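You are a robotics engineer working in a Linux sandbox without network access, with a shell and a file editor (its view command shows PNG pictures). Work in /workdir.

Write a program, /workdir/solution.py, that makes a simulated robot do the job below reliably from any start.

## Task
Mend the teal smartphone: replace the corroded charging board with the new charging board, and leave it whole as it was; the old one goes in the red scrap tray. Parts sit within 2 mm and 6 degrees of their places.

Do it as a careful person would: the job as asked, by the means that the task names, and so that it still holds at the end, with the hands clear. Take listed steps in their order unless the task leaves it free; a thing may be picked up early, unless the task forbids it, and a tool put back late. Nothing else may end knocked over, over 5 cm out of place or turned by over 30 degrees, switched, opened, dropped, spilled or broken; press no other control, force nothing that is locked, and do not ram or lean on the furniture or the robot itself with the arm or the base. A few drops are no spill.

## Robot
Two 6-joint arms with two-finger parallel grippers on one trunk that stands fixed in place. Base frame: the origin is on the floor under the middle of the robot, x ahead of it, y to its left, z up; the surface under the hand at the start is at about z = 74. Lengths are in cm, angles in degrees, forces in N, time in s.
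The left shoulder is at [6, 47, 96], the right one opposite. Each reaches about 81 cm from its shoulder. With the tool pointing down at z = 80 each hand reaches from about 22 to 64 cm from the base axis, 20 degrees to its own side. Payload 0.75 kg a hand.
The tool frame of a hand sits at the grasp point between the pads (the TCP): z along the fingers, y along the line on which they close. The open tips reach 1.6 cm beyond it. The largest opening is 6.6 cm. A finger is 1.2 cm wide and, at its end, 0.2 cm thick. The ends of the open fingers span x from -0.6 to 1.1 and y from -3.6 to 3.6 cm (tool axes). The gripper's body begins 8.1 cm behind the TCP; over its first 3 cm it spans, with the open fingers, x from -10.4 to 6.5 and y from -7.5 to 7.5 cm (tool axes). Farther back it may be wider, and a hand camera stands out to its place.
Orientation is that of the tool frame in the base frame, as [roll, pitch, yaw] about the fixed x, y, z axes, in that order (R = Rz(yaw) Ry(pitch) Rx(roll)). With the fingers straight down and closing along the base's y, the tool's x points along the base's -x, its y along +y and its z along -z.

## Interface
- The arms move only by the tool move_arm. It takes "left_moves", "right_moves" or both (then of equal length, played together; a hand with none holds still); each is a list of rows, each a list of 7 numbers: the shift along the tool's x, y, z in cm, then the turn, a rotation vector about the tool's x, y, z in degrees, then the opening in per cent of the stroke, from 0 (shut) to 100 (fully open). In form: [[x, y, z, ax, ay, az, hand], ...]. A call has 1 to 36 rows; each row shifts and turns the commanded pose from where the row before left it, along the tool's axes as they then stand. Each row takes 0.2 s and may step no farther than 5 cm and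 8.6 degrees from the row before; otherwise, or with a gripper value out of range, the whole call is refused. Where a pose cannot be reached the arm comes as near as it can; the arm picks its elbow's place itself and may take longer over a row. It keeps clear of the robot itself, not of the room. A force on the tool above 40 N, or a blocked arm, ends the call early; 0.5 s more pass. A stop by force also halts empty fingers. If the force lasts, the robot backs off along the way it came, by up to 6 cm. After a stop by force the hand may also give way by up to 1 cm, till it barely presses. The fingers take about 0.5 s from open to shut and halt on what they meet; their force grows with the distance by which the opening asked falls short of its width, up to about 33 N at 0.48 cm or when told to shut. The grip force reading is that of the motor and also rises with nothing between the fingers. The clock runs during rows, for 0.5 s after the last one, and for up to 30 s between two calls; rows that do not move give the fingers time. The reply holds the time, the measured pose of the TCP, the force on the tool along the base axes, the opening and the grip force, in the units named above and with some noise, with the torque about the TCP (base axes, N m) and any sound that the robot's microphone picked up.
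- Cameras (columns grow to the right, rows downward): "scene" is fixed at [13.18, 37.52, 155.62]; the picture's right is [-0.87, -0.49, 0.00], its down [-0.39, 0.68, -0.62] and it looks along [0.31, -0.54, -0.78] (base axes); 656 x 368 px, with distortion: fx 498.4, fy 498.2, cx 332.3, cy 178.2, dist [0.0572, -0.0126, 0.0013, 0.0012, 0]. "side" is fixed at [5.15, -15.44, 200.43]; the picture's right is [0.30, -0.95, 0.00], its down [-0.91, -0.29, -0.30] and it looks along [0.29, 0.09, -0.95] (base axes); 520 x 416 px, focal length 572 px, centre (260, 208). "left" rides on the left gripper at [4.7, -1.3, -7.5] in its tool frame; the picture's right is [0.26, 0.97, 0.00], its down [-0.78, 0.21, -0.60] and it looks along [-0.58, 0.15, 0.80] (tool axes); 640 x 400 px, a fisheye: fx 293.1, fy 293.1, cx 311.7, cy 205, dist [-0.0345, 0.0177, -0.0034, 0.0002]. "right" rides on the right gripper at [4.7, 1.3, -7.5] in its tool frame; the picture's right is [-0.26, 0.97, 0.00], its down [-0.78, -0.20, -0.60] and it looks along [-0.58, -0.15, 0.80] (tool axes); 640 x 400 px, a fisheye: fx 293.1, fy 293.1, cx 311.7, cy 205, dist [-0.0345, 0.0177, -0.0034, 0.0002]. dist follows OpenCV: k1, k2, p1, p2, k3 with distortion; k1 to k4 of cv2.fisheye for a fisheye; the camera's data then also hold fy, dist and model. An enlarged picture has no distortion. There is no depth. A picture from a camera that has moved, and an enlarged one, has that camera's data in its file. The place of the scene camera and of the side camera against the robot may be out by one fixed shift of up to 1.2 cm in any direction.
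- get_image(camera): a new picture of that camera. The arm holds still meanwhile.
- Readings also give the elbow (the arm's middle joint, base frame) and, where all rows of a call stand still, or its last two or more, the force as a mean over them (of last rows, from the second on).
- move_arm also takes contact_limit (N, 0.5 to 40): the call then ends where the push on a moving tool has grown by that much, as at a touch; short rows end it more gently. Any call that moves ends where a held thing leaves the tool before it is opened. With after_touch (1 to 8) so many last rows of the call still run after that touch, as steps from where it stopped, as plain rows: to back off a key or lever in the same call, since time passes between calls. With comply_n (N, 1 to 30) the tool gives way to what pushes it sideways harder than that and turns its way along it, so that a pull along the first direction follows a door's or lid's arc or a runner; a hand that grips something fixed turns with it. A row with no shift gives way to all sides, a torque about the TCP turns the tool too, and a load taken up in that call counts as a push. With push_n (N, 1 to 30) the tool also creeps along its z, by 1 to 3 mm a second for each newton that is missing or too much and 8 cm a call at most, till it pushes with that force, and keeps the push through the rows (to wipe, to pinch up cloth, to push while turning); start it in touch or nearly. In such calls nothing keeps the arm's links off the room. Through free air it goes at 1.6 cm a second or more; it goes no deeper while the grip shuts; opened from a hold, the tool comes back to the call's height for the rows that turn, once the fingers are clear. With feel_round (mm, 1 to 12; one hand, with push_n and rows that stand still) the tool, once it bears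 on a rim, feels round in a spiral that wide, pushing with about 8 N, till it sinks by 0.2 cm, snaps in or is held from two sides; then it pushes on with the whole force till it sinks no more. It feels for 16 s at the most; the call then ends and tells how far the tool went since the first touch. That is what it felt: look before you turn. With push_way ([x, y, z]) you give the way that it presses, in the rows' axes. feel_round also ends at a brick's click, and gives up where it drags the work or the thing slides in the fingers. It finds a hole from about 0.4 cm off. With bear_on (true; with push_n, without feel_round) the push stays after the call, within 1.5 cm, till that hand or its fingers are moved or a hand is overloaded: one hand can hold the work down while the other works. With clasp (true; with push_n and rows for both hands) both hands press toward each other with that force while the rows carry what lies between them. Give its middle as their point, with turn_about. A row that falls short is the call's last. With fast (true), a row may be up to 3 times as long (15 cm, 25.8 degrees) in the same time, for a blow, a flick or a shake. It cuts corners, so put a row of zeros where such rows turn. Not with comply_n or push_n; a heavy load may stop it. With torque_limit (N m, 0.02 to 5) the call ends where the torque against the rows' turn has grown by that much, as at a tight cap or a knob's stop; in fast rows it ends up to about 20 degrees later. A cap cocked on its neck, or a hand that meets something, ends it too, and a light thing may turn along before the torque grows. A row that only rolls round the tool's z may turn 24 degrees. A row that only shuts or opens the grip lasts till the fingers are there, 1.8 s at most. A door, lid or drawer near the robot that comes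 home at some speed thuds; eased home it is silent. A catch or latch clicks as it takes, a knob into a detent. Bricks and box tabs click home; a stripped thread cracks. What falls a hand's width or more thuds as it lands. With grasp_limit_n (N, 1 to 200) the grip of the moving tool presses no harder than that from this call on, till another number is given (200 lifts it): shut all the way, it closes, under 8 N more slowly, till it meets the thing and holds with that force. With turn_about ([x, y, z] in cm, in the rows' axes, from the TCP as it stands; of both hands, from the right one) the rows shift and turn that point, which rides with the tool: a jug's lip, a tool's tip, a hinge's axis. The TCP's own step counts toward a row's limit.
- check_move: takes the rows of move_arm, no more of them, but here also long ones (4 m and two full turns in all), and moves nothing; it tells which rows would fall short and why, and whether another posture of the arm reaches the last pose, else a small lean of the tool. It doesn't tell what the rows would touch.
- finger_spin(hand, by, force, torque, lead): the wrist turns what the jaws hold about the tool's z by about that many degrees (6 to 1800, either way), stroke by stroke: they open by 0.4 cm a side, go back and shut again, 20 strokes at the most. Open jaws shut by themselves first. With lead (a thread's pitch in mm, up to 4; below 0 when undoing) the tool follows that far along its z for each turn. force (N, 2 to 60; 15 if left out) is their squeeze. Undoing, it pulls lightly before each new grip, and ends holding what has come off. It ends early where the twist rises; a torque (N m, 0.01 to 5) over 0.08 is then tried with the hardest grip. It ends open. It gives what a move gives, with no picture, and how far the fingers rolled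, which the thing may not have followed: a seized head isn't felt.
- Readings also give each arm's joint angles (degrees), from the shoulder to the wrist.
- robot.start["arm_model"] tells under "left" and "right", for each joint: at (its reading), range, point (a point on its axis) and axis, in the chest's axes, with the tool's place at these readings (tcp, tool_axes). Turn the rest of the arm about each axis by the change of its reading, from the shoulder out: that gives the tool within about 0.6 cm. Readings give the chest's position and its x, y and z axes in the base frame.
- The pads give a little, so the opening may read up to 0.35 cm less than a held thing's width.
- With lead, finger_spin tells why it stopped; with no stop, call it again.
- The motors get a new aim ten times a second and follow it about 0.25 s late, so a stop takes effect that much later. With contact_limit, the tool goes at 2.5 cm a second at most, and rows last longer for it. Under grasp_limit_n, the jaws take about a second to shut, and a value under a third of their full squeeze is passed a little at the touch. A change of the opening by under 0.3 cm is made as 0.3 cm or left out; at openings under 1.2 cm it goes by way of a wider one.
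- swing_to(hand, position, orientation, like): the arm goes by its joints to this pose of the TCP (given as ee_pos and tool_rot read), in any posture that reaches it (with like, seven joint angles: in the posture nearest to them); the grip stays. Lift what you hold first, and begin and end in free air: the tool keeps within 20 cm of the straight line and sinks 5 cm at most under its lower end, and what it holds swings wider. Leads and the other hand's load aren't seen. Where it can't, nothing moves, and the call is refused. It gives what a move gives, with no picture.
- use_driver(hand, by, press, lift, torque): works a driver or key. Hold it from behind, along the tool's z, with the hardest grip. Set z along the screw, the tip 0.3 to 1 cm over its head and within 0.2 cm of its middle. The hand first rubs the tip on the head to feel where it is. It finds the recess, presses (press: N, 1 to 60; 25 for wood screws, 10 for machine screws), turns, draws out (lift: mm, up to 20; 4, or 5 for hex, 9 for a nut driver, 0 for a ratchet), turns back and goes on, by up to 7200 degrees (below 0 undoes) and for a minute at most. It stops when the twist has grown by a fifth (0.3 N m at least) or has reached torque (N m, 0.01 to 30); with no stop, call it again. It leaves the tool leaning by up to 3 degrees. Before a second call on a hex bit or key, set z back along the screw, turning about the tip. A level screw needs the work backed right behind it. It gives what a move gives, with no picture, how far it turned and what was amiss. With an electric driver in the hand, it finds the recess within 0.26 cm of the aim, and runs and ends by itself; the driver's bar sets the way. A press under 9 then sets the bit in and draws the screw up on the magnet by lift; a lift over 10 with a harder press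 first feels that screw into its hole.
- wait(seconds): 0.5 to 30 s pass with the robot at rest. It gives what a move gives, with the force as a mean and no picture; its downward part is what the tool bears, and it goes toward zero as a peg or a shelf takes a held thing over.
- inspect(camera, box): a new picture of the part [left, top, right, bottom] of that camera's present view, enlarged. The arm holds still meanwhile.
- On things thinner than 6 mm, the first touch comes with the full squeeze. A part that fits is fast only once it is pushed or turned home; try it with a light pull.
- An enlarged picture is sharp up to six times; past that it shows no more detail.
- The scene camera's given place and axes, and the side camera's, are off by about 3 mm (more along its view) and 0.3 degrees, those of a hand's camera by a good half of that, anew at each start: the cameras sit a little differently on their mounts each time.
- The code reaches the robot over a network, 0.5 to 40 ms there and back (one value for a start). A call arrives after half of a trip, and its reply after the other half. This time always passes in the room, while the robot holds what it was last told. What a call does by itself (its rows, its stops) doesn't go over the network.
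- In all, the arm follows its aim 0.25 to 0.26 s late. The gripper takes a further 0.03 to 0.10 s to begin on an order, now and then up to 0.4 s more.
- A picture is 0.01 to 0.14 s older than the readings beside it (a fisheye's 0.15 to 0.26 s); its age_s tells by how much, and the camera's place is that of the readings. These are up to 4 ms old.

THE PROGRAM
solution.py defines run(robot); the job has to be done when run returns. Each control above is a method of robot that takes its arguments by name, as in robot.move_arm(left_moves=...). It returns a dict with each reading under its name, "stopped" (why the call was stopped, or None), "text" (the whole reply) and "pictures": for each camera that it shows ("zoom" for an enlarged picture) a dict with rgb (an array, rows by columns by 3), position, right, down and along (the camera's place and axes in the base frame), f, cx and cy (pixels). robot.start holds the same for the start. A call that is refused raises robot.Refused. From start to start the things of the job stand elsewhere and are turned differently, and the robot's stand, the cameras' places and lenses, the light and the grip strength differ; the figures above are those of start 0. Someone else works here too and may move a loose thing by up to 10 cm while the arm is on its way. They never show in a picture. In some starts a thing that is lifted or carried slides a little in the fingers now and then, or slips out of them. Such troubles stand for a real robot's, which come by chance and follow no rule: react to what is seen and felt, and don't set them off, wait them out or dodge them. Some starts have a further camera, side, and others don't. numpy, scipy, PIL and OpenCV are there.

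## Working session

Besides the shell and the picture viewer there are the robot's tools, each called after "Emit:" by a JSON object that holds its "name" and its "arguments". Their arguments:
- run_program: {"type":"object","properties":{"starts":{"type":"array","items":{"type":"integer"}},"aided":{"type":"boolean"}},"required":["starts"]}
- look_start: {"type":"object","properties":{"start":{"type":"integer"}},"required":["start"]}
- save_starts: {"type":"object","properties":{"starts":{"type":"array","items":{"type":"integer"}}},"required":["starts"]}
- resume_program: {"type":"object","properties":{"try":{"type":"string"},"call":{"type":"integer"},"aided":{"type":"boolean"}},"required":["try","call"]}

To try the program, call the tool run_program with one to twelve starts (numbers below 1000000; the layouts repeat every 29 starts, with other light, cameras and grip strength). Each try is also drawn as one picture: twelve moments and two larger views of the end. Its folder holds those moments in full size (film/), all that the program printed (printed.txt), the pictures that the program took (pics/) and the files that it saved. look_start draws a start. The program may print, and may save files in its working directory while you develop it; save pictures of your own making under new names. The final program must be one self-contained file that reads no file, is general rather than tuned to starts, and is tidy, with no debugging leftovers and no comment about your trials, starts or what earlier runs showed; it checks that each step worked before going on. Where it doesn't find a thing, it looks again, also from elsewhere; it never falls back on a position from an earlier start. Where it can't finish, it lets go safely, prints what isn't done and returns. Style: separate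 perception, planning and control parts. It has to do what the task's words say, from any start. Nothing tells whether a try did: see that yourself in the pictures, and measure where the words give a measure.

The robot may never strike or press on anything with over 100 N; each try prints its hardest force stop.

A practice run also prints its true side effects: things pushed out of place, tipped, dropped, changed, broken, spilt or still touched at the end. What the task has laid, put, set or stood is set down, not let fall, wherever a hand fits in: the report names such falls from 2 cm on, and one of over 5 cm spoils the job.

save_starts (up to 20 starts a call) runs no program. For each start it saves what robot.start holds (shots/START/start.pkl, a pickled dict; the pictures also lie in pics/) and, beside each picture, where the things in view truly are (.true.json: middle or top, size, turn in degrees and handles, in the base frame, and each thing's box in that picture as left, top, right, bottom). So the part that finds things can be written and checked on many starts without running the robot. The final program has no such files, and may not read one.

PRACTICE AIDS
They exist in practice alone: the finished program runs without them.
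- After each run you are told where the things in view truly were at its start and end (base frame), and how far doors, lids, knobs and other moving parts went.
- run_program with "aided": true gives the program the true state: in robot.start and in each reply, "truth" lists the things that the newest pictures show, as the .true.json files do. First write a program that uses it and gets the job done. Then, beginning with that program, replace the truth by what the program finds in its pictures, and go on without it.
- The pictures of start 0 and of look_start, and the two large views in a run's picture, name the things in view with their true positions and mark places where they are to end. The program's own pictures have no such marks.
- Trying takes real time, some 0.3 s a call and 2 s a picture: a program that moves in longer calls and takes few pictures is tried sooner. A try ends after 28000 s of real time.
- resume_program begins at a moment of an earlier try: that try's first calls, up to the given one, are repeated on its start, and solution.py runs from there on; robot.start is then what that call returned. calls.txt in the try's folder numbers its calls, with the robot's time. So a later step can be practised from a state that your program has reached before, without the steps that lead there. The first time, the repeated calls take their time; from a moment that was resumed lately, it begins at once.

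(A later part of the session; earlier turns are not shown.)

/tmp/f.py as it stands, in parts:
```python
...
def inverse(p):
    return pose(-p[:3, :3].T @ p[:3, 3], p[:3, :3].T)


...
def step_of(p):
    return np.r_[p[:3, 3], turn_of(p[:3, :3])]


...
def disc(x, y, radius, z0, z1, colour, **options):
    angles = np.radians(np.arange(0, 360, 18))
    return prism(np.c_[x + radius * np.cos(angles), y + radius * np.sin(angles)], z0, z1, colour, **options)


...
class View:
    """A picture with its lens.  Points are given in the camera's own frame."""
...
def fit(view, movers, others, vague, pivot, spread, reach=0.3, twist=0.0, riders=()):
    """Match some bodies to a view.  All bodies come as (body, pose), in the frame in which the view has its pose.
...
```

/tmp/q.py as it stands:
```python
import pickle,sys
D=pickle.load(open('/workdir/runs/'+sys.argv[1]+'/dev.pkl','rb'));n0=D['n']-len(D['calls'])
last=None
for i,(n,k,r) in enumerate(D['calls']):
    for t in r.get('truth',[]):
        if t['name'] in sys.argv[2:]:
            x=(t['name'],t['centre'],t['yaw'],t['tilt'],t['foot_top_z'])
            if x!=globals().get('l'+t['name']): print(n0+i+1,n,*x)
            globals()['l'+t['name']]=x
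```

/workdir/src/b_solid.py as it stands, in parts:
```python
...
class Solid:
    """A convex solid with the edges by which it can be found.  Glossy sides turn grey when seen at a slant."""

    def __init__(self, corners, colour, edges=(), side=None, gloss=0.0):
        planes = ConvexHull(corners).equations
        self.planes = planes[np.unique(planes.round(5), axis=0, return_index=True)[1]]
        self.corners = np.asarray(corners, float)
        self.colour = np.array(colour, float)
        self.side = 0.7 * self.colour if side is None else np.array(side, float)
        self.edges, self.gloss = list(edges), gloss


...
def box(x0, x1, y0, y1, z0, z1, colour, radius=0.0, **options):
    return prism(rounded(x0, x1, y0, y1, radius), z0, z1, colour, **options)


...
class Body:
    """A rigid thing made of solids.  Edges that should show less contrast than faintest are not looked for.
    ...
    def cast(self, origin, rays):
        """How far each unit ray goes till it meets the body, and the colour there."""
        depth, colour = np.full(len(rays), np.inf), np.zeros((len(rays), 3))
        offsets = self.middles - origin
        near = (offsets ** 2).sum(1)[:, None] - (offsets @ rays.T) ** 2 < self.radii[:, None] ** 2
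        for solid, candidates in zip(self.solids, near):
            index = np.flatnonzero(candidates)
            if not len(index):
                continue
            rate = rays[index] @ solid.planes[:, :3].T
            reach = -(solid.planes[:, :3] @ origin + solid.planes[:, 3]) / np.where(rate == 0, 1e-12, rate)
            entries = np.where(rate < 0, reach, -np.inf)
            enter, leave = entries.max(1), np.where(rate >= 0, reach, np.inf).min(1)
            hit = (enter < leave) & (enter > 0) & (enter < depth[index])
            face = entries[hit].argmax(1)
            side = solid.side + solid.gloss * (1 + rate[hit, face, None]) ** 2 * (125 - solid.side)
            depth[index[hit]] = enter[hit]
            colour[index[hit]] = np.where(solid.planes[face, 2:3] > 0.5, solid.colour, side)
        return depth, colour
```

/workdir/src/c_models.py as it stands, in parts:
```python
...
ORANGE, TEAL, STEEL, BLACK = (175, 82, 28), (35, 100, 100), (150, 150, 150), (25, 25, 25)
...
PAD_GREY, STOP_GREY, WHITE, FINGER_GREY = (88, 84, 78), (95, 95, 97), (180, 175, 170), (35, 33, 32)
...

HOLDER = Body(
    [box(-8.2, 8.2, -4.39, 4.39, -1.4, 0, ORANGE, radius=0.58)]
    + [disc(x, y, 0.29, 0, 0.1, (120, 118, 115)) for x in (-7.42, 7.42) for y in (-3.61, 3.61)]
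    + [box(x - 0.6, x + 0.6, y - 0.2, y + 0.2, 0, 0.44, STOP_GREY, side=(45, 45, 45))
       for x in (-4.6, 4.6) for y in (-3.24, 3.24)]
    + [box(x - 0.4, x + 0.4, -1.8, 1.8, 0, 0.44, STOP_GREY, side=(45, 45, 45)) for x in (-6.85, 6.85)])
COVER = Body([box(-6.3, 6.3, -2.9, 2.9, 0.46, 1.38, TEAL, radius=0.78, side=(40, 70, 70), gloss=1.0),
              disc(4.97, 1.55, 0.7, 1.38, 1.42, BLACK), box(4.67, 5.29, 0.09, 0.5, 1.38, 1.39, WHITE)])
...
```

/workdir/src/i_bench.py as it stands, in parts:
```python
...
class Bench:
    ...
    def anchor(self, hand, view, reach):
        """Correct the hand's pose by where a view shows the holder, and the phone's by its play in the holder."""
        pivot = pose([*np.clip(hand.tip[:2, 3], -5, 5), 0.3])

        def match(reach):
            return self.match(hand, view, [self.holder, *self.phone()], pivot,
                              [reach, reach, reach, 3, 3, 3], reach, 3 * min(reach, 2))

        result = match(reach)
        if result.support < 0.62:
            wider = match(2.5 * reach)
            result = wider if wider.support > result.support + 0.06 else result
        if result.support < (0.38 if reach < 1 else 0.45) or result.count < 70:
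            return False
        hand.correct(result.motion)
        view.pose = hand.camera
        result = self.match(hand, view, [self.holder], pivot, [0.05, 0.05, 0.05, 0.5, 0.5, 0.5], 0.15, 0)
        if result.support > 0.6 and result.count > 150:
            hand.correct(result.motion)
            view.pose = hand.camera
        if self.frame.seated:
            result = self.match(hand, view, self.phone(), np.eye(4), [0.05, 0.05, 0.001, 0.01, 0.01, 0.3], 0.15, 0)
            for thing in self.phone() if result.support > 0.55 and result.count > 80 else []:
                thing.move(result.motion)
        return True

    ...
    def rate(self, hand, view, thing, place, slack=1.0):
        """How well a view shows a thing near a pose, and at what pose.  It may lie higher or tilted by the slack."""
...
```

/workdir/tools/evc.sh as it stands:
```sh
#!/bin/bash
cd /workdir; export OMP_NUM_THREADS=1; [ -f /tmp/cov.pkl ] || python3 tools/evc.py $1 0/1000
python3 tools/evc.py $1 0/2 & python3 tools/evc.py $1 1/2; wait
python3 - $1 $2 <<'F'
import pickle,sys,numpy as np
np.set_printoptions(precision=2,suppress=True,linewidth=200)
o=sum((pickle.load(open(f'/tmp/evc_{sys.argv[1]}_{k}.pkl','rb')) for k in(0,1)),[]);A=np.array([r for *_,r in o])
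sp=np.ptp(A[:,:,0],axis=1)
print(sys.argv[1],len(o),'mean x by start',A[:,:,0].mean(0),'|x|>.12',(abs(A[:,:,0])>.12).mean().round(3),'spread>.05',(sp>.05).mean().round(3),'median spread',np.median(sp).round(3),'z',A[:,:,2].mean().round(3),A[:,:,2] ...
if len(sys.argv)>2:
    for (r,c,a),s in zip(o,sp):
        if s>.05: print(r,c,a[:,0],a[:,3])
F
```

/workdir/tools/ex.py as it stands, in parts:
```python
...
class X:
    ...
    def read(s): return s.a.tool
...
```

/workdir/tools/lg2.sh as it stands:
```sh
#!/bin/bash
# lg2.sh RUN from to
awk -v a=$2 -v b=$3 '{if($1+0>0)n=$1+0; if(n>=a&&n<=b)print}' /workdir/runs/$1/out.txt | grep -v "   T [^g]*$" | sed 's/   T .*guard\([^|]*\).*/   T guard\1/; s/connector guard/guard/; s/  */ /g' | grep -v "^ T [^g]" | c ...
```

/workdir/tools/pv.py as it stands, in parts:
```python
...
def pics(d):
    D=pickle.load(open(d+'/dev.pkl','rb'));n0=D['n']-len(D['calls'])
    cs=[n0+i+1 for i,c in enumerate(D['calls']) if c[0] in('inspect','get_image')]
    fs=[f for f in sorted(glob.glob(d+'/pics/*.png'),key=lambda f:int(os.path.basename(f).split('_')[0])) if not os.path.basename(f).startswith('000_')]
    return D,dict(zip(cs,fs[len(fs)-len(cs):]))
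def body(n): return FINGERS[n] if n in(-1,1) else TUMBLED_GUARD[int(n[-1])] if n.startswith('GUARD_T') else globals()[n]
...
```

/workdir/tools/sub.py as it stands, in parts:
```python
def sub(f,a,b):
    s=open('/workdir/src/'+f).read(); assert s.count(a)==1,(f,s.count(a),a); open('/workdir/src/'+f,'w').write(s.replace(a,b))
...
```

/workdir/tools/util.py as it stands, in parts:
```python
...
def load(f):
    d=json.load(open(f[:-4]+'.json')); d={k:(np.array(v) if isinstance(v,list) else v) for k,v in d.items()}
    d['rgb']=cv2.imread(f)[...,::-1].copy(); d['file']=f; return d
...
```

View /workdir/view/a.png

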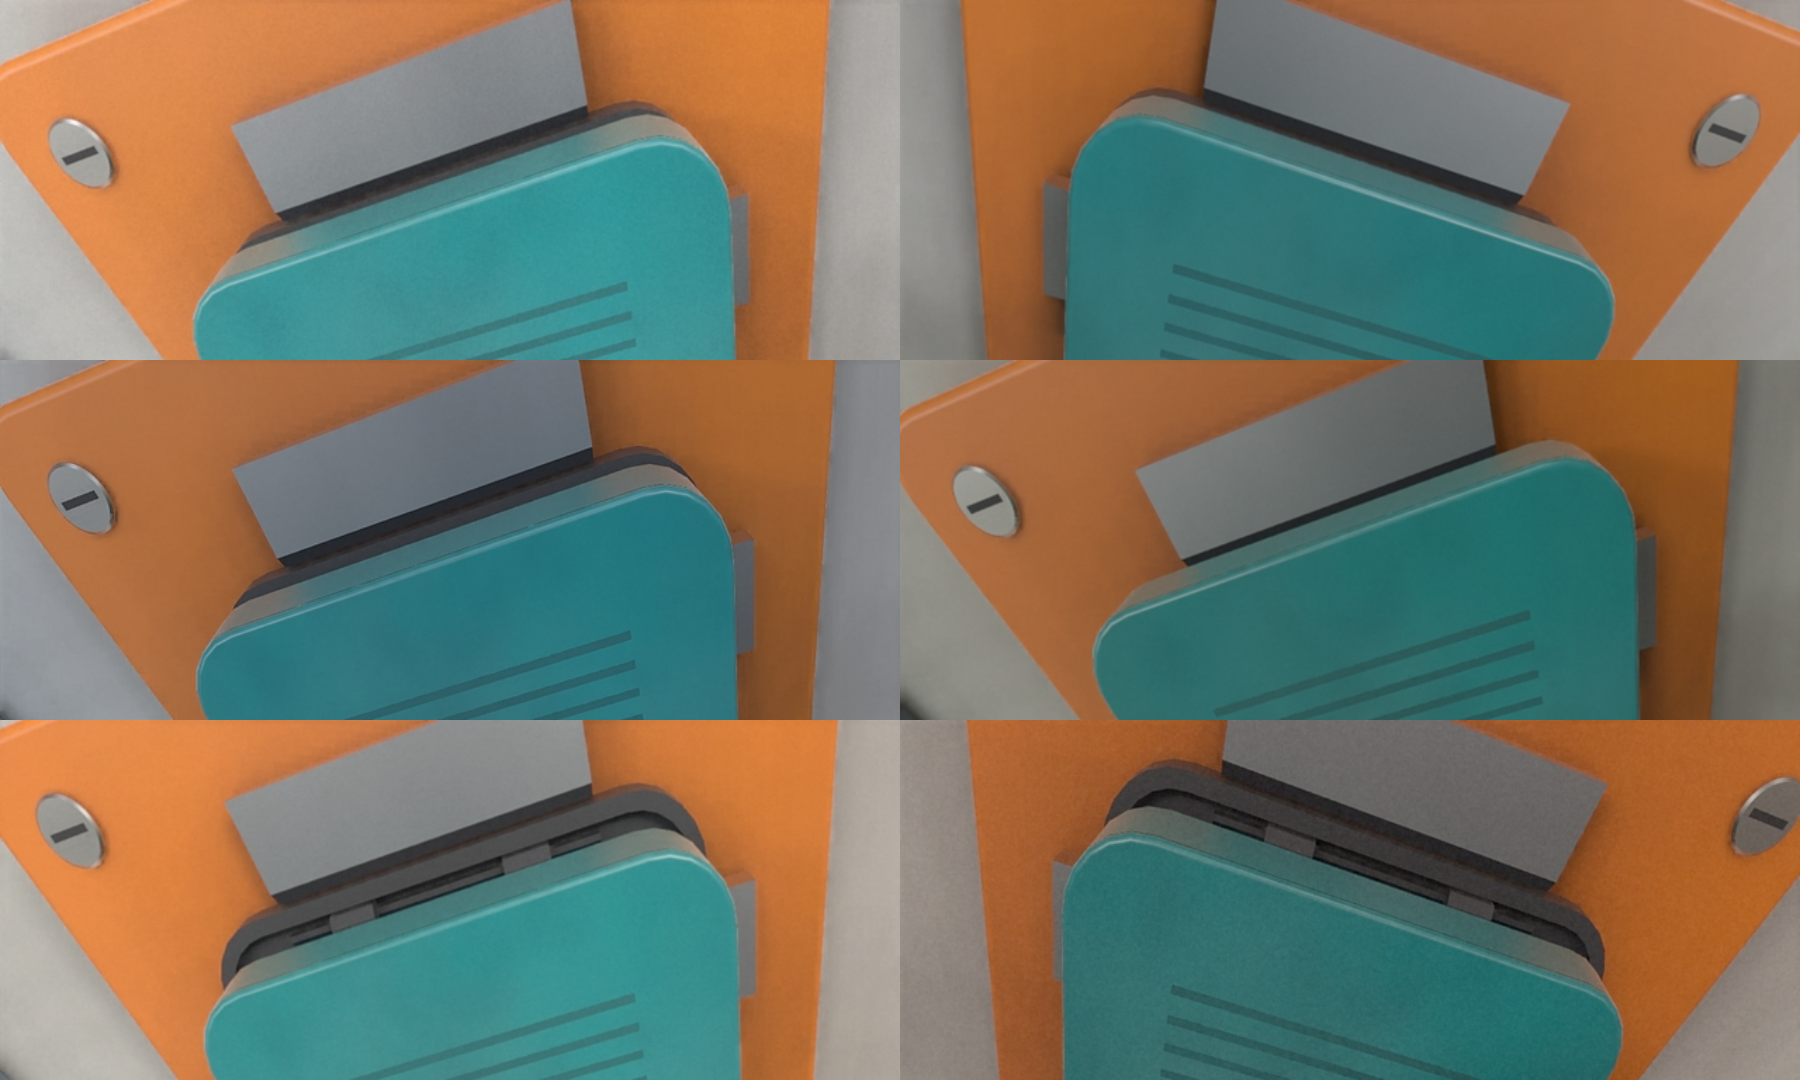

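```bash
cd /workdir; python3 - <<'E'
exec(open('tools/sub.py').read())
sub('b_solid.py','''Glossy sides turn grey when seen at a slant."""

    def __init__(self, corners, colour, edges=(), side=None, gloss=0.0):''','''Seen at a slant, its sides take on their sheen."""

    def __init__(self, corners, colour, edges=(), side=None, sheen=None):''')
sub('b_solid.py','''        self.edges, self.gloss = list(edges), gloss
''','''        self.sheen = self.side if sheen is None else np.array(sheen, float)
        self.edges = list(edges)
''')
sub('b_solid.py','''solid.side + solid.gloss * (1 + rate[hit, face, None]) ** 2 * (125 - solid.side)''','''solid.side + (1 + rate[hit, face, None]) ** 2 * (solid.sheen - solid.side)''')
sub('c_models.py','''side=(40, 70, 70), gloss=1.0)''','''side=(40, 70, 70), sheen=(125, 125, 125))''')
E
cat > /tmp/var_p.py <<'E'
HOLDER=Body(HOLDER.solids+[box(x-.075,x+.075,-1.8,1.8,0,0.44,BLACK) for x in(-6.375,6.375)])
E
cat > /tmp/var_ps.py <<'E'
for s in HOLDER.solids[5:]: s.sheen=np.array(ORANGE,float)
HOLDER=Body(HOLDER.solids+[box(x-.075,x+.075,-1.8,1.8,0,0.44,BLACK) for x in(-6.375,6.375)])
E
cat > /tmp/var_pst.py <<'E'
for s in HOLDER.solids[5:]: s.sheen=np.array(ORANGE,float)
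HOLDER=Body(HOLDER.solids+[box(x-.075,x+.075,-1.8,1.8,0,0.44,BLACK,sharp=False) for x in(-6.375,6.375)]+[box(x-.6,x+.6,y-.07,y+.07,0,0.44,BLACK,sharp=False) for x in(-4.6,4.6) for y in(-2.97,2.97)])
E
tools/evc.sh p; tools/evc.sh ps; tools/evc.sh pst v; grep -n gloss src/*.py tools/*.py | head
```

```text
p 89 mean x by start [-0.01  0.    0.    0.    0.  ] |x|>.12 0.002 spread>.05 0.09 median spread 0.0 z -0.001 0.032 support 0.857
ps 89 mean x by start [-0.01  0.    0.    0.    0.  ] |x|>.12 0.002 spread>.05 0.034 median spread 0.0 z 0.0 0.032 support 0.926
pst 89 mean x by start [-0.01 -0.   -0.   -0.   -0.  ] |x|>.12 0.002 spread>.05 0.034 median spread 0.0 z 0.0 0.032 support 0.924
042_start2019 737 [-0.    0.08  0.08  0.08  0.08] [0.68 0.88 0.88 0.88 0.88]
067_start2100 645 [-0.3   0.02  0.02  0.02  0.02] [0.74 0.86 0.86 0.85 0.85]
/039_start170 591 [0.01 0.09 0.09 0.09 0.09] [0.73 0.92 0.92 0.92 0.92]
```

```bash
cd /workdir; cat > tools/eva.py <<'E'
"""eva.py VARIANT.. : support of recorded holder fits under model variants"""
import sys;vs=sys.argv[1:];sys.argv=sys.argv[:1]
exec(open('/workdir/tools/pv.py').read())
import copy
rng=np.random.default_rng(0);S=[]
for d in sorted(glob.glob('/workdir/runs/067_start*')):
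    D,F=pics(d);ks=[k for k,f in enumerate(D['fits']) if f['movers'][0][0]=='HOLDER' and len(f['movers'])>1 and f['reach'] in(.3,.7) and f['support']>.4]
    S+=[(d,D['fits'][k],F[D['fits'][k]['call']],k) for k in rng.choice(ks,10,replace=False)]
H0,F0=HOLDER,FRAME;res={}
for var in vs:
    HOLDER,FRAME=copy.deepcopy(H0),copy.deepcopy(F0)
    if var!='base': exec(open(f'/tmp/var_{var}.py').read())
    r=[]
    for d,f,file,k in S:
        v=View(load(file));v.pose=f['pose'];L=lambda key:[(body(n),p) for n,p in f[key] if n!='?']
        x=fit(v,L('movers'),L('others'),L('vague'),f['pivot'],f['spread'],f['reach'],f['twist'])
        r.append([x.support,x.count,*step_of(inverse(f['pivot'])@inverse(f['motion'])@x.motion@f['pivot'])[:3]])
    r=res[var]=np.array(r);print(var,'support',np.percentile(r[:,0],[5,25,50,75,95]).round(2),'count',np.median(r[:,1]),'change',np.percentile(abs(r[:,2:]),95,axis=0).round(3),abs(r[:,2:]).max(0).round(2))
for i in np.argsort(r[:,0])[:6]: print(S[i][0][-13:],S[i][3],r[i])
E
OMP_NUM_THREADS=1 python3 tools/eva.py base ps & OMP_NUM_THREADS=1 python3 tools/eva.py pst; wait
```

```text
pst support [0.71 0.76 0.81 0.87 0.92] count 900.0 change [0.056 0.004 0.008] [0.23 0.02 0.01]
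067_start2100 85 [  0.679 900.      0.014  -0.001  -0.004]
067_start2101 70 [  0.679 900.     -0.002   0.003   0.004]
067_start2091 303 [  0.693 900.     -0.     -0.001  -0.001]
067_start2101 253 [  0.693 900.     -0.004   0.006   0.005]
067_start2091 271 [  0.7   900.     -0.     -0.006   0.002]
067_start2096 282 [  0.701 900.      0.001  -0.     -0.001]
base support [0.63 0.7  0.75 0.8  0.89] count 900.0 change [0.001 0.001 0.001] [0.23 0.   0.  ]
ps support [0.7  0.75 0.79 0.85 0.93] count 900.0 change [0.056 0.004 0.008] [0.23 0.01 0.02]
067_start2101 70 [  0.668 900.     -0.002   0.003   0.001]
067_start2096 124 [  0.678 900.      0.024   0.004   0.017]
067_start2100 85 [  0.678 900.      0.015  -0.001  -0.007]
067_start2096 132 [  0.69  900.     -0.004  -0.001  -0.003]
067_start2101 253 [  0.692 900.     -0.006   0.008   0.008]
067_start2097 350 [  0.699 900.     -0.003  -0.001  -0.003]
```

```bash
cd /workdir; python3 - <<'E'
exec(open('tools/sub.py').read())
sub('c_models.py','''HOLDER = Body(
    [box(-8.2, 8.2, -4.39, 4.39, -1.4, 0, ORANGE, radius=0.58)]
    + [disc(x, y, 0.29, 0, 0.1, (120, 118, 115)) for x in (-7.42, 7.42) for y in (-3.61, 3.61)]
    + [box(x - 0.6, x + 0.6, y - 0.2, y + 0.2, 0, 0.44, STOP_GREY, side=(45, 45, 45))
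       for x in (-4.6, 4.6) for y in (-3.24, 3.24)]
    + [box(x - 0.4, x + 0.4, -1.8, 1.8, 0, 0.44, STOP_GREY, side=(45, 45, 45)) for x in (-6.85, 6.85)])
''','''STOPS = [(x - 0.6, x + 0.6, y - 0.2, y + 0.2) for x in (-4.6, 4.6) for y in (-3.24, 3.24)]
STOPS += [(x - 0.4, x + 0.4, -1.8, 1.8) for x in (-6.85, 6.85)]
LININGS = [(x - 0.6, x + 0.6, y - 0.07, y + 0.07) for x in (-4.6, 4.6) for y in (-2.97, 2.97)]
LININGS += [(x - 0.075, x + 0.075, -1.8, 1.8) for x in (-6.375, 6.375)]
HOLDER = Body([box(-8.2, 8.2, -4.39, 4.39, -1.4, 0, ORANGE, radius=0.58)]
              + [disc(x, y, 0.29, 0, 0.1, (120, 118, 115)) for x in (-7.42, 7.42) for y in (-3.61, 3.61)]
              + [box(*stop, 0, 0.44, STOP_GREY, side=(45, 45, 45), sheen=ORANGE) for stop in STOPS]
              + [box(*lining, 0, 0.44, BLACK, sharp=False) for lining in LININGS])
''')
sub('i_bench.py','if result.support < 0.62:\n            wider','if result.support < 0.75:\n            wider')
E
tools/lg2.sh 067_start2093 150 200 | grep -v "fit#" | cut -c1-170 | head -50;  tools/lg2.sh 067_start2093 352 540 | grep -v "fit#" | cut -c1-170 | head -110
```

```text
151 pick battery 0.0 [-0.05 0.03 0.06] | r tip [-0.76 -0.01 0.71] F [3. 4. 4.] gap 5.17 off [0.2 0.7]
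152 relaxed [-0.07 0.03 0.06]
153 grip 15 0 0.8 [-0.07 -0.04 -0. ] | r tip [-0.74 -0.07 0.77] F [-11. -12. 0.] gap 4.27 off [-0.4 0.4]
154 lift 0.45 [-0. 0.05 0.48]
155 lift 1.0 [0.02 0.07 1.08]
159 spot check battery 3667 2230 2402
159 trace scrap tray -0.34 [ 10.55 -24.9 0. ] yaw 150.0
159 trace charging coil 0.16 [ 24.35 -15.23 -1.82] yaw 79.1
159 trace back cover -0.33 [ -4.62 -22.24 -1.86] yaw -48.0
159 spot battery [-12.75 -19.5 -1.14] 0.0 1
160 !! ['stopped in row 15 (right hand): the held thing left the tool; the commanded pose is now the measured one'] stopped in row
160 TROUBLE the right arm stopped in row 15 (right hand): the held thing left the tool; the commanded pose is now the measured one
167 search battery 0.95 [-13.05 -26.5 -1.07] None 0.87 [-13.1 -26.43 -0.88] 1.04 0.93
===== 6 take out the link cable call 167 real 468 cpu 54
175 pick link cable 0.71 [ 0.08 -0.06 -0.62] | r tip [ 2.74 -0.86 1.29] F [6. 6. 2.] gap 2.22 off [-0.4 0.6]
178 pick link cable 0.0 [0.03 0.03 0.02] | r tip [ 2.79 -0.76 0.65] F [-5. -5. 6.] gap 2.22 off [0. 0.8]
179 relaxed [0.02 0.03 0.01]
180 grip 20 0 0.8 [ 0.02 0.04 -0.01] | r tip [ 2.8 -0.76 0.68] F [-1. -2. 2.] gap 1.28 off [-0.7 0.5]
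181 lift 0.45 [-0.02 -0.06 0.04]
182 !! ['heard: pop'] None
182 lift 1.0 [-0.09 -0.13 0.7 ]
186 spot check link cable 2887 0 79
187 !! ['stopped in row 3 (right hand): the held thing left the tool; the commanded pose is now the measured one'] stopped in row 
187 TROUBLE the right arm stopped in row 3 (right hand): the held thing left the tool; the commanded pose is now the measured one
194 search link cable 0.76 [-20.35 -6.33 -0.02] None 0.73 [-20.36 -6.36 0.01] 5.5 16.85
===== 7 put the corroded board in the scrap tray call 194 real 540 cpu 68
352 resembles link cable 0.9
356 resembles link cable 0.83
356 pick link cable 0.71 [-0.14 0.28 -0.67] | r tip [-16.54 -7.08 0.55] F [-4. -7. 7.] gap 2.79 off [ 0.7 -0.3]
359 resembles link cable 0.84
359 pick link cable 0.71 [-0.11 0.24 -0.68] | r tip [-16.63 -7.25 0.48] F [ 6. 8. -8.] gap 2.79 off [-0.8 0.4]
362 touch -0.39 | r tip [-16.83 -7.54 -0.8 ] F [-6. -8. 16.] gap 2.84 off [1.7 0. ]
365 eased 0.06 [ 0.52 -0.29 -0.03] | r tip [-16.79 -7.52 -0.74] F [ 2. 3. -6.] gap 2.79 off [-0.7 0.1]
369 touch -0.01 | r tip [-16.3 -7.27 -0.81] F [-6. -5. 17.] gap 2.84 off [ 1.7 -0. ]
374 eased 0.07 [-0.11 -0.05 0.1 ] | r tip [-16.19 -7.18 -0.73] F [ 0. 2. -3.] gap 2.79 off [-0.3 0.1]
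375 grip 20 0 1.4 [-0.02 -0.13 0.12] | r tip [-16.27 -7.25 -0.79] F [ 0. 3. -3.] gap 0.0 off [-0.3 0. ]
376 TROUBLE the fingers did not close well on the link cable
381 resembles link cable 0.72
385 resembles link cable 0.67
385 pick link cable 0.71 [-0.01 0.1 -0.56] | r tip [-23.24 -7.29 -0.51] F [-0. -3. 4.] gap 2.2 off [0.7 0.1]
387 touch 0.41 | r tip [-23.19 -7.25 -0.8 ] F [-2. -8. 20.] gap 2.2 off [ 1.9 -0.1]
393 resembles link cable 0.68
396 touch 0.27 | r tip [-23.32 -7.28 -0.78] F [ -7. -13. 17.] gap 2.2 off [ 1.8 -0.1]
402 resembles link cable 0.69
405 touch 0.21 | r tip [-23.39 -7.33 -0.81] F [ -6. -11. 15.] gap 2.2 off [ 1.7 -0.1]
411 resembles link cable 0.69
411 TROUBLE the fingers do not come down beside the link cable
415 resembles link cable 0.89
421 resembles link cable 0.86
421 pick link cable 0.71 [-0.13 0.36 -0.7 ] | r tip [-16.42 -7.07 0.36] F [-1. -3. -2.] gap 2.79 off [-0.6 -0.2]
424 resembles link cable 0.86
424 pick link cable 0.71 [-0.16 0.14 -0.7 ] | r tip [-16.43 -7.31 0.28] F [ 4. 6. -4.] gap 2.79 off [-0.6 0.2]
427 touch -0.18 | r tip [-16.6 -7.35 -0.78] F [-6. -8. 16.] gap 2.84 off [1.7 0. ]
430 eased 0.06 [ 0.24 -0.14 0.05] | r tip [-16.57 -7.33 -0.72] F [ 3. 5. -4.] gap 2.79 off [-0.7 0.1]
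431 grip 20 0 1.4 [ 0.22 -0.15 0.02] | r tip [-16.55 -7.34 -0.69] F [ 2. 2. -5.] gap 0.0 off [-0.7 0.1]
432 TROUBLE the fingers did not close well on the link cable
437 resembles link cable 0.71
441 resembles link cable 0.67
441 pick link cable 0.71 [ 0.03 0.12 -0.67] | r tip [-23.29 -7.29 -0.37] F [-1. -0. 4.] gap 2.2 off [0.7 0.1]
443 touch 0.4 | r tip [-23.2 -7.25 -0.79] F [-4. -8. 16.] gap 2.18 off [ 1.8 -0. ]
449 resembles link cable 0.68
452 touch 0.24 | r tip [-23.27 -7.22 -0.8 ] F [-3. -8. 16.] gap 2.18 off [ 1.7 -0. ]
458 resembles link cable 0.68
461 touch 0.26 | r tip [-23.35 -7.22 -0.81] F [-4. -7. 15.] gap 2.18 off [1.6 0. ]
467 resembles link cable 0.68
467 TROUBLE the fingers do not come down beside the link cable
471 resembles link cable 0.39
475 resembles link cable 0.42
475 close up 0.53 [-18.75 -5.78 -1.69] yaw 4.9 0.48
475 TROUBLE the link cable is not where it was
484 drag link cable [-1.5 -2.6 0. ] | r tip [-20.37 -6.93 -1.19] F [-5. -8. 13.] gap 0.0 off [1.5 0.1]
485 dragged | r tip [-21.82 -9.43 -1.19] F [ 7. 12. -3.] gap 0.0 off [-0.8 0.5]
492 search link cable 0.95 [-21.55 -8.89 -1.14] None 1.08 [-21.63 -8.87 -0.93] 5.06 0.73
496 resembles link cable 0.94
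500 resembles link cable 0.93
500 pick link cable 0.71 [ 0.07 -0.12 -0.63] | r tip [-17.74 -9.12 -0.58] F [-1. -1. 7.] gap 2.79 off [0.6 0.2]
503 touch 0.05 | r tip [-17.69 -9.04 -1.36] F [-3. -7. 14.] gap 2.82 off [1.6 0. ]
506 eased 0.04 [ 0. -0.03 0.16] | r tip [-17.69 -9.02 -1.32] F [ 2. 0. -6.] gap 2.79 off [-0.9 0. ]
507 grip 20 0 1.4 [-0.01 -0.02 0.15] | r tip [-17.68 -9.01 -1.31] F [3. 4. 0.] gap 1.28 off [-0.9 0.1]
508 lift 0.45 [0.1 0.05 0.6 ]
512 slide -0.01
514 seat link cable [ 0.06 0.01 0.14 -0.28 0. -0.72] ~ [-0.1 0.45 3.22]
518 seat link cable [ 0.06 0.01 0.14 -0.27 0. -0.69] ~ [0.08 0.14 0.92]
521 seat link cable [ 0.06 0.01 0.14 -0.28 0. -0.69] ~ [-0.01 0. 0.38] ~ [-0.06 -0.02 0.36]
528 side 180.0 1 [0.02 0.01 0. ] -2.5 0.07
531 side 90.0 2 [-0.05 -0.04 0. ] -2.55 0.09
531 check link cable True 0.0 ~ [-0.03 0.02 0.15]
539 press 15 [-0.1 -0.05 0.12] | r tip [-0.8 -0.85 0.63] F [-13. -14. 11.] gap 0.0 off [1.4 0.4]
540 bear 1.5 | r tip [-0.79 -0.84 0.6 ] F [ 8. 9. 18.] gap 0.0 off [2. 0.6]
```

```bash
cd /workdir; python3 /tmp/q.py 067_start2093 "amber link cable" | sed -n 1,24p | tail -16; python3 /tmp/q.py 067_start2093 "teal back cover" | tail -32 | head -8; python3 tools/pv.py 067_start2093 352 356 365 374 385 393
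```

```text
507 move_arm amber link cable [27.3, -13.3, 74.3] -84.0 0 [74.0, 74.5]
508 move_arm amber link cable [27.4, -13.2, 74.8] -84.0 0 [74.6, 75.1]
509 move_arm amber link cable [27.6, -13.2, 79.2] -85.0 1 [78.9, 79.5]
510 move_arm amber link cable [47.8, -4.9, 79.1] -91.0 1 [78.8, 79.3]
515 move_arm amber link cable [48.0, -5.2, 76.8] -90.0 1 [76.6, 77.1]
516 move_arm amber link cable [48.0, -5.2, 76.8] -90.0 1 [76.5, 77.0]
519 move_arm amber link cable [47.9, -5.3, 76.3] -90.0 1 [76.0, 76.5]
520 wait amber link cable [47.8, -5.3, 76.2] -90.0 1 [76.0, 76.5]
522 move_arm amber link cable [47.8, -5.4, 76.2] -90.0 1 [76.0, 76.5]
523 move_arm amber link cable [47.9, -5.3, 76.1] -93.0 0 [75.8, 76.3]
538 move_arm amber link cable [47.9, -5.3, 76.0] -93.0 1 [75.8, 76.3]
539 move_arm amber link cable [47.9, -5.3, 76.0] -93.0 3 [75.7, 76.3]
545 move_arm amber link cable [47.9, -5.3, 76.0] -92.0 4 [75.7, 76.4]
546 move_arm amber link cable [47.8, -5.3, 76.1] -89.0 0 [75.8, 76.3]
552 move_arm amber link cable [47.8, -5.4, 76.0] -89.0 1 [75.8, 76.3]
553 move_arm amber link cable [47.9, -5.3, 76.0] -89.0 2 [75.7, 76.4]
30 move_arm teal back cover [48.8, -4.5, 76.6] -90.0 0 [76.1, 77.1]
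31 move_arm teal back cover [48.7, -4.7, 76.7] -90.0 1 [76.1, 77.2]
32 move_arm teal back cover [48.7, -4.7, 77.1] -90.0 1 [76.6, 77.7]
33 move_arm teal back cover [48.7, -4.8, 78.3] -90.0 1 [77.7, 78.8]
34 move_arm teal back cover [48.8, -4.8, 79.3] -90.0 1 [78.8, 79.8]
35 move_arm teal back cover [34.0, 0.2, 79.4] -90.0 1 [78.8, 79.9]
36 wait teal back cover [34.0, 0.2, 79.4] -90.0 1 [78.8, 80.0]
38 move_arm teal back cover [31.9, -7.7, 79.4] -89.0 1 [78.8, 79.9]
```

View /workdir/view/a.png

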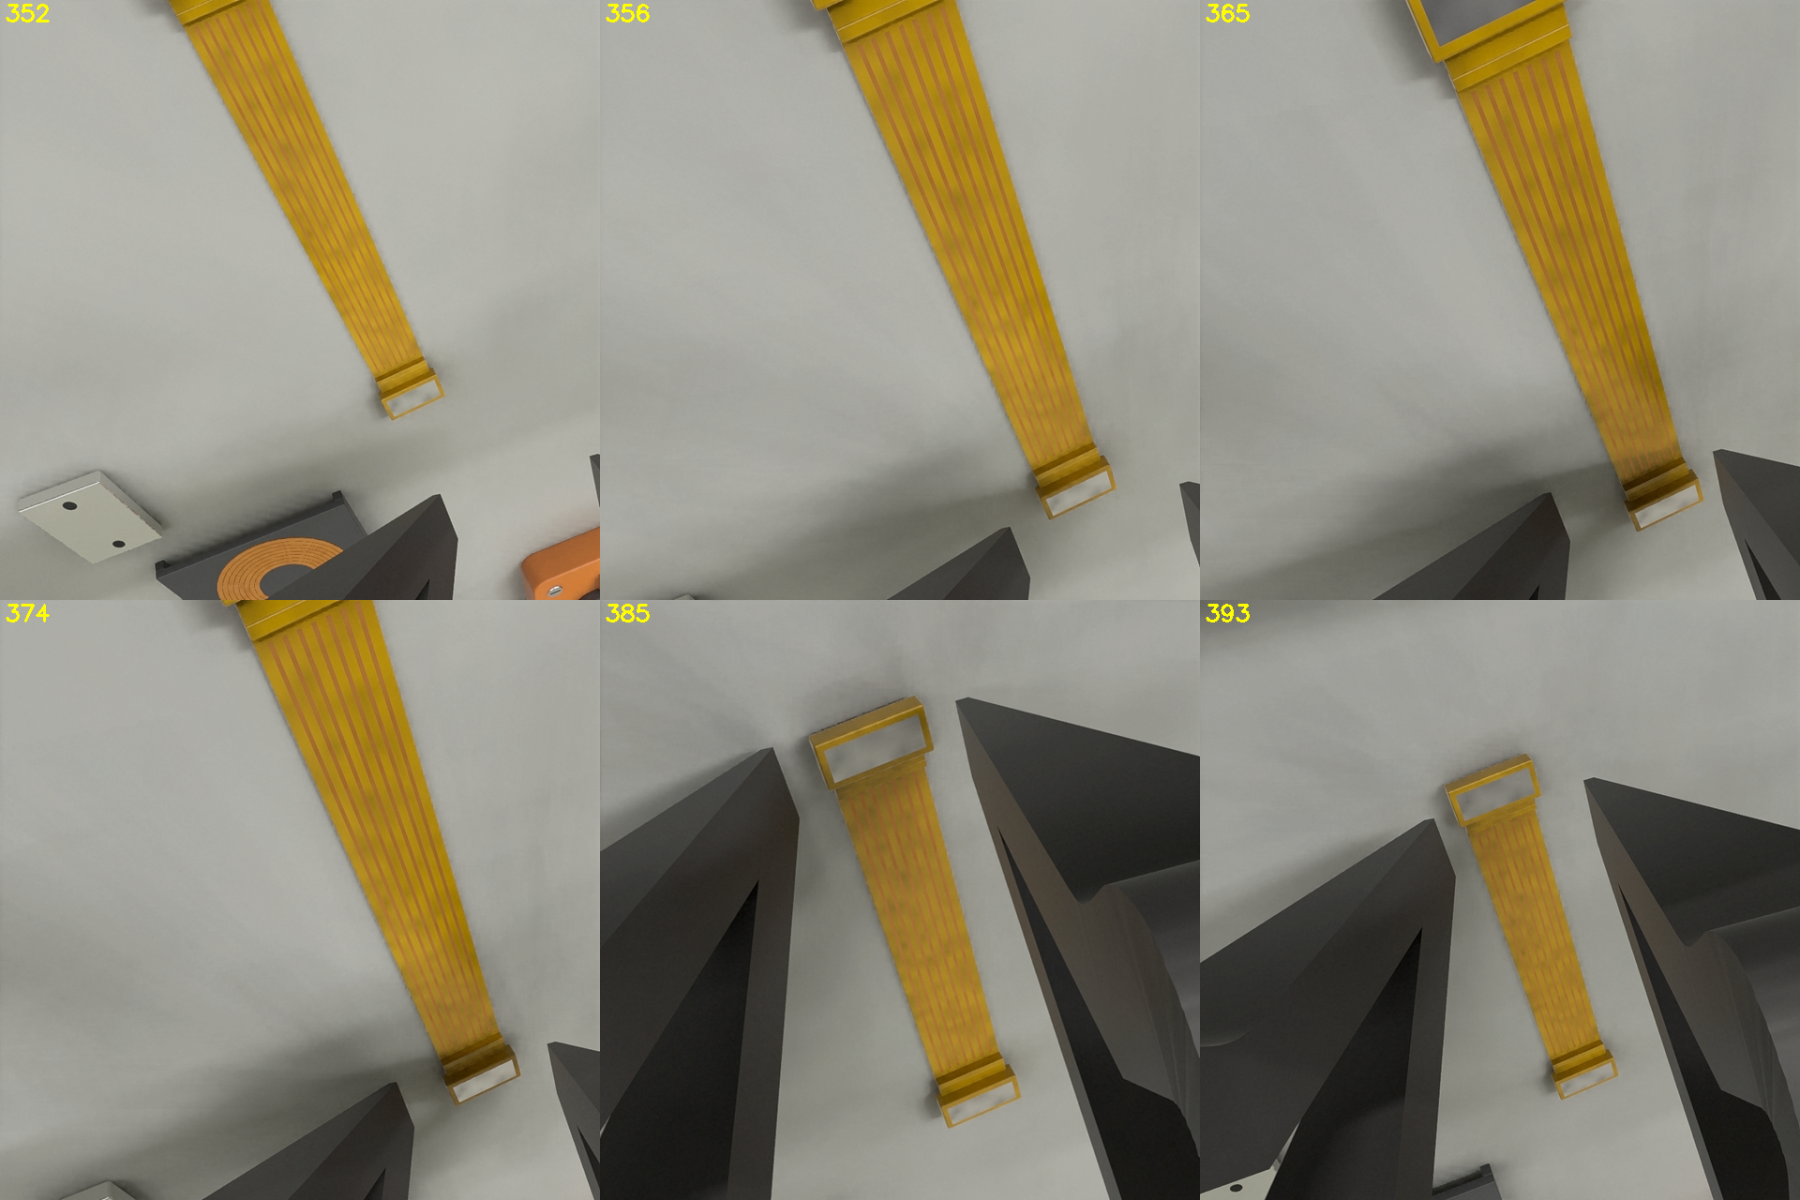

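```bash
cd /workdir; ls; cat dev.json; wc -l src/*.py; cat tools/mk.sh tools/final.sh
```

```text
dev.json
pics
runs
shots
solution.py
src
start0
tools
view
{}
    73 src/a_base.py
    96 src/b_solid.py
    81 src/c_models.py
   415 src/d_vision.py
    66 src/f_kin.py
    91 src/g_arm.py
   170 src/h_hand.py
   387 src/i_bench.py
   256 src/j_plan.py
   442 src/k_handling.py
   253 src/l_repair.py
    16 src/z_run.py
  2346 total
#!/bin/bash
cat src/[a-y]_*.py tools/dev.py $1 > solution.py
#!/bin/bash
cd /workdir; cat src/[a-z]_*.py | grep -v "# DEV" > ${1:-solution.py}
```

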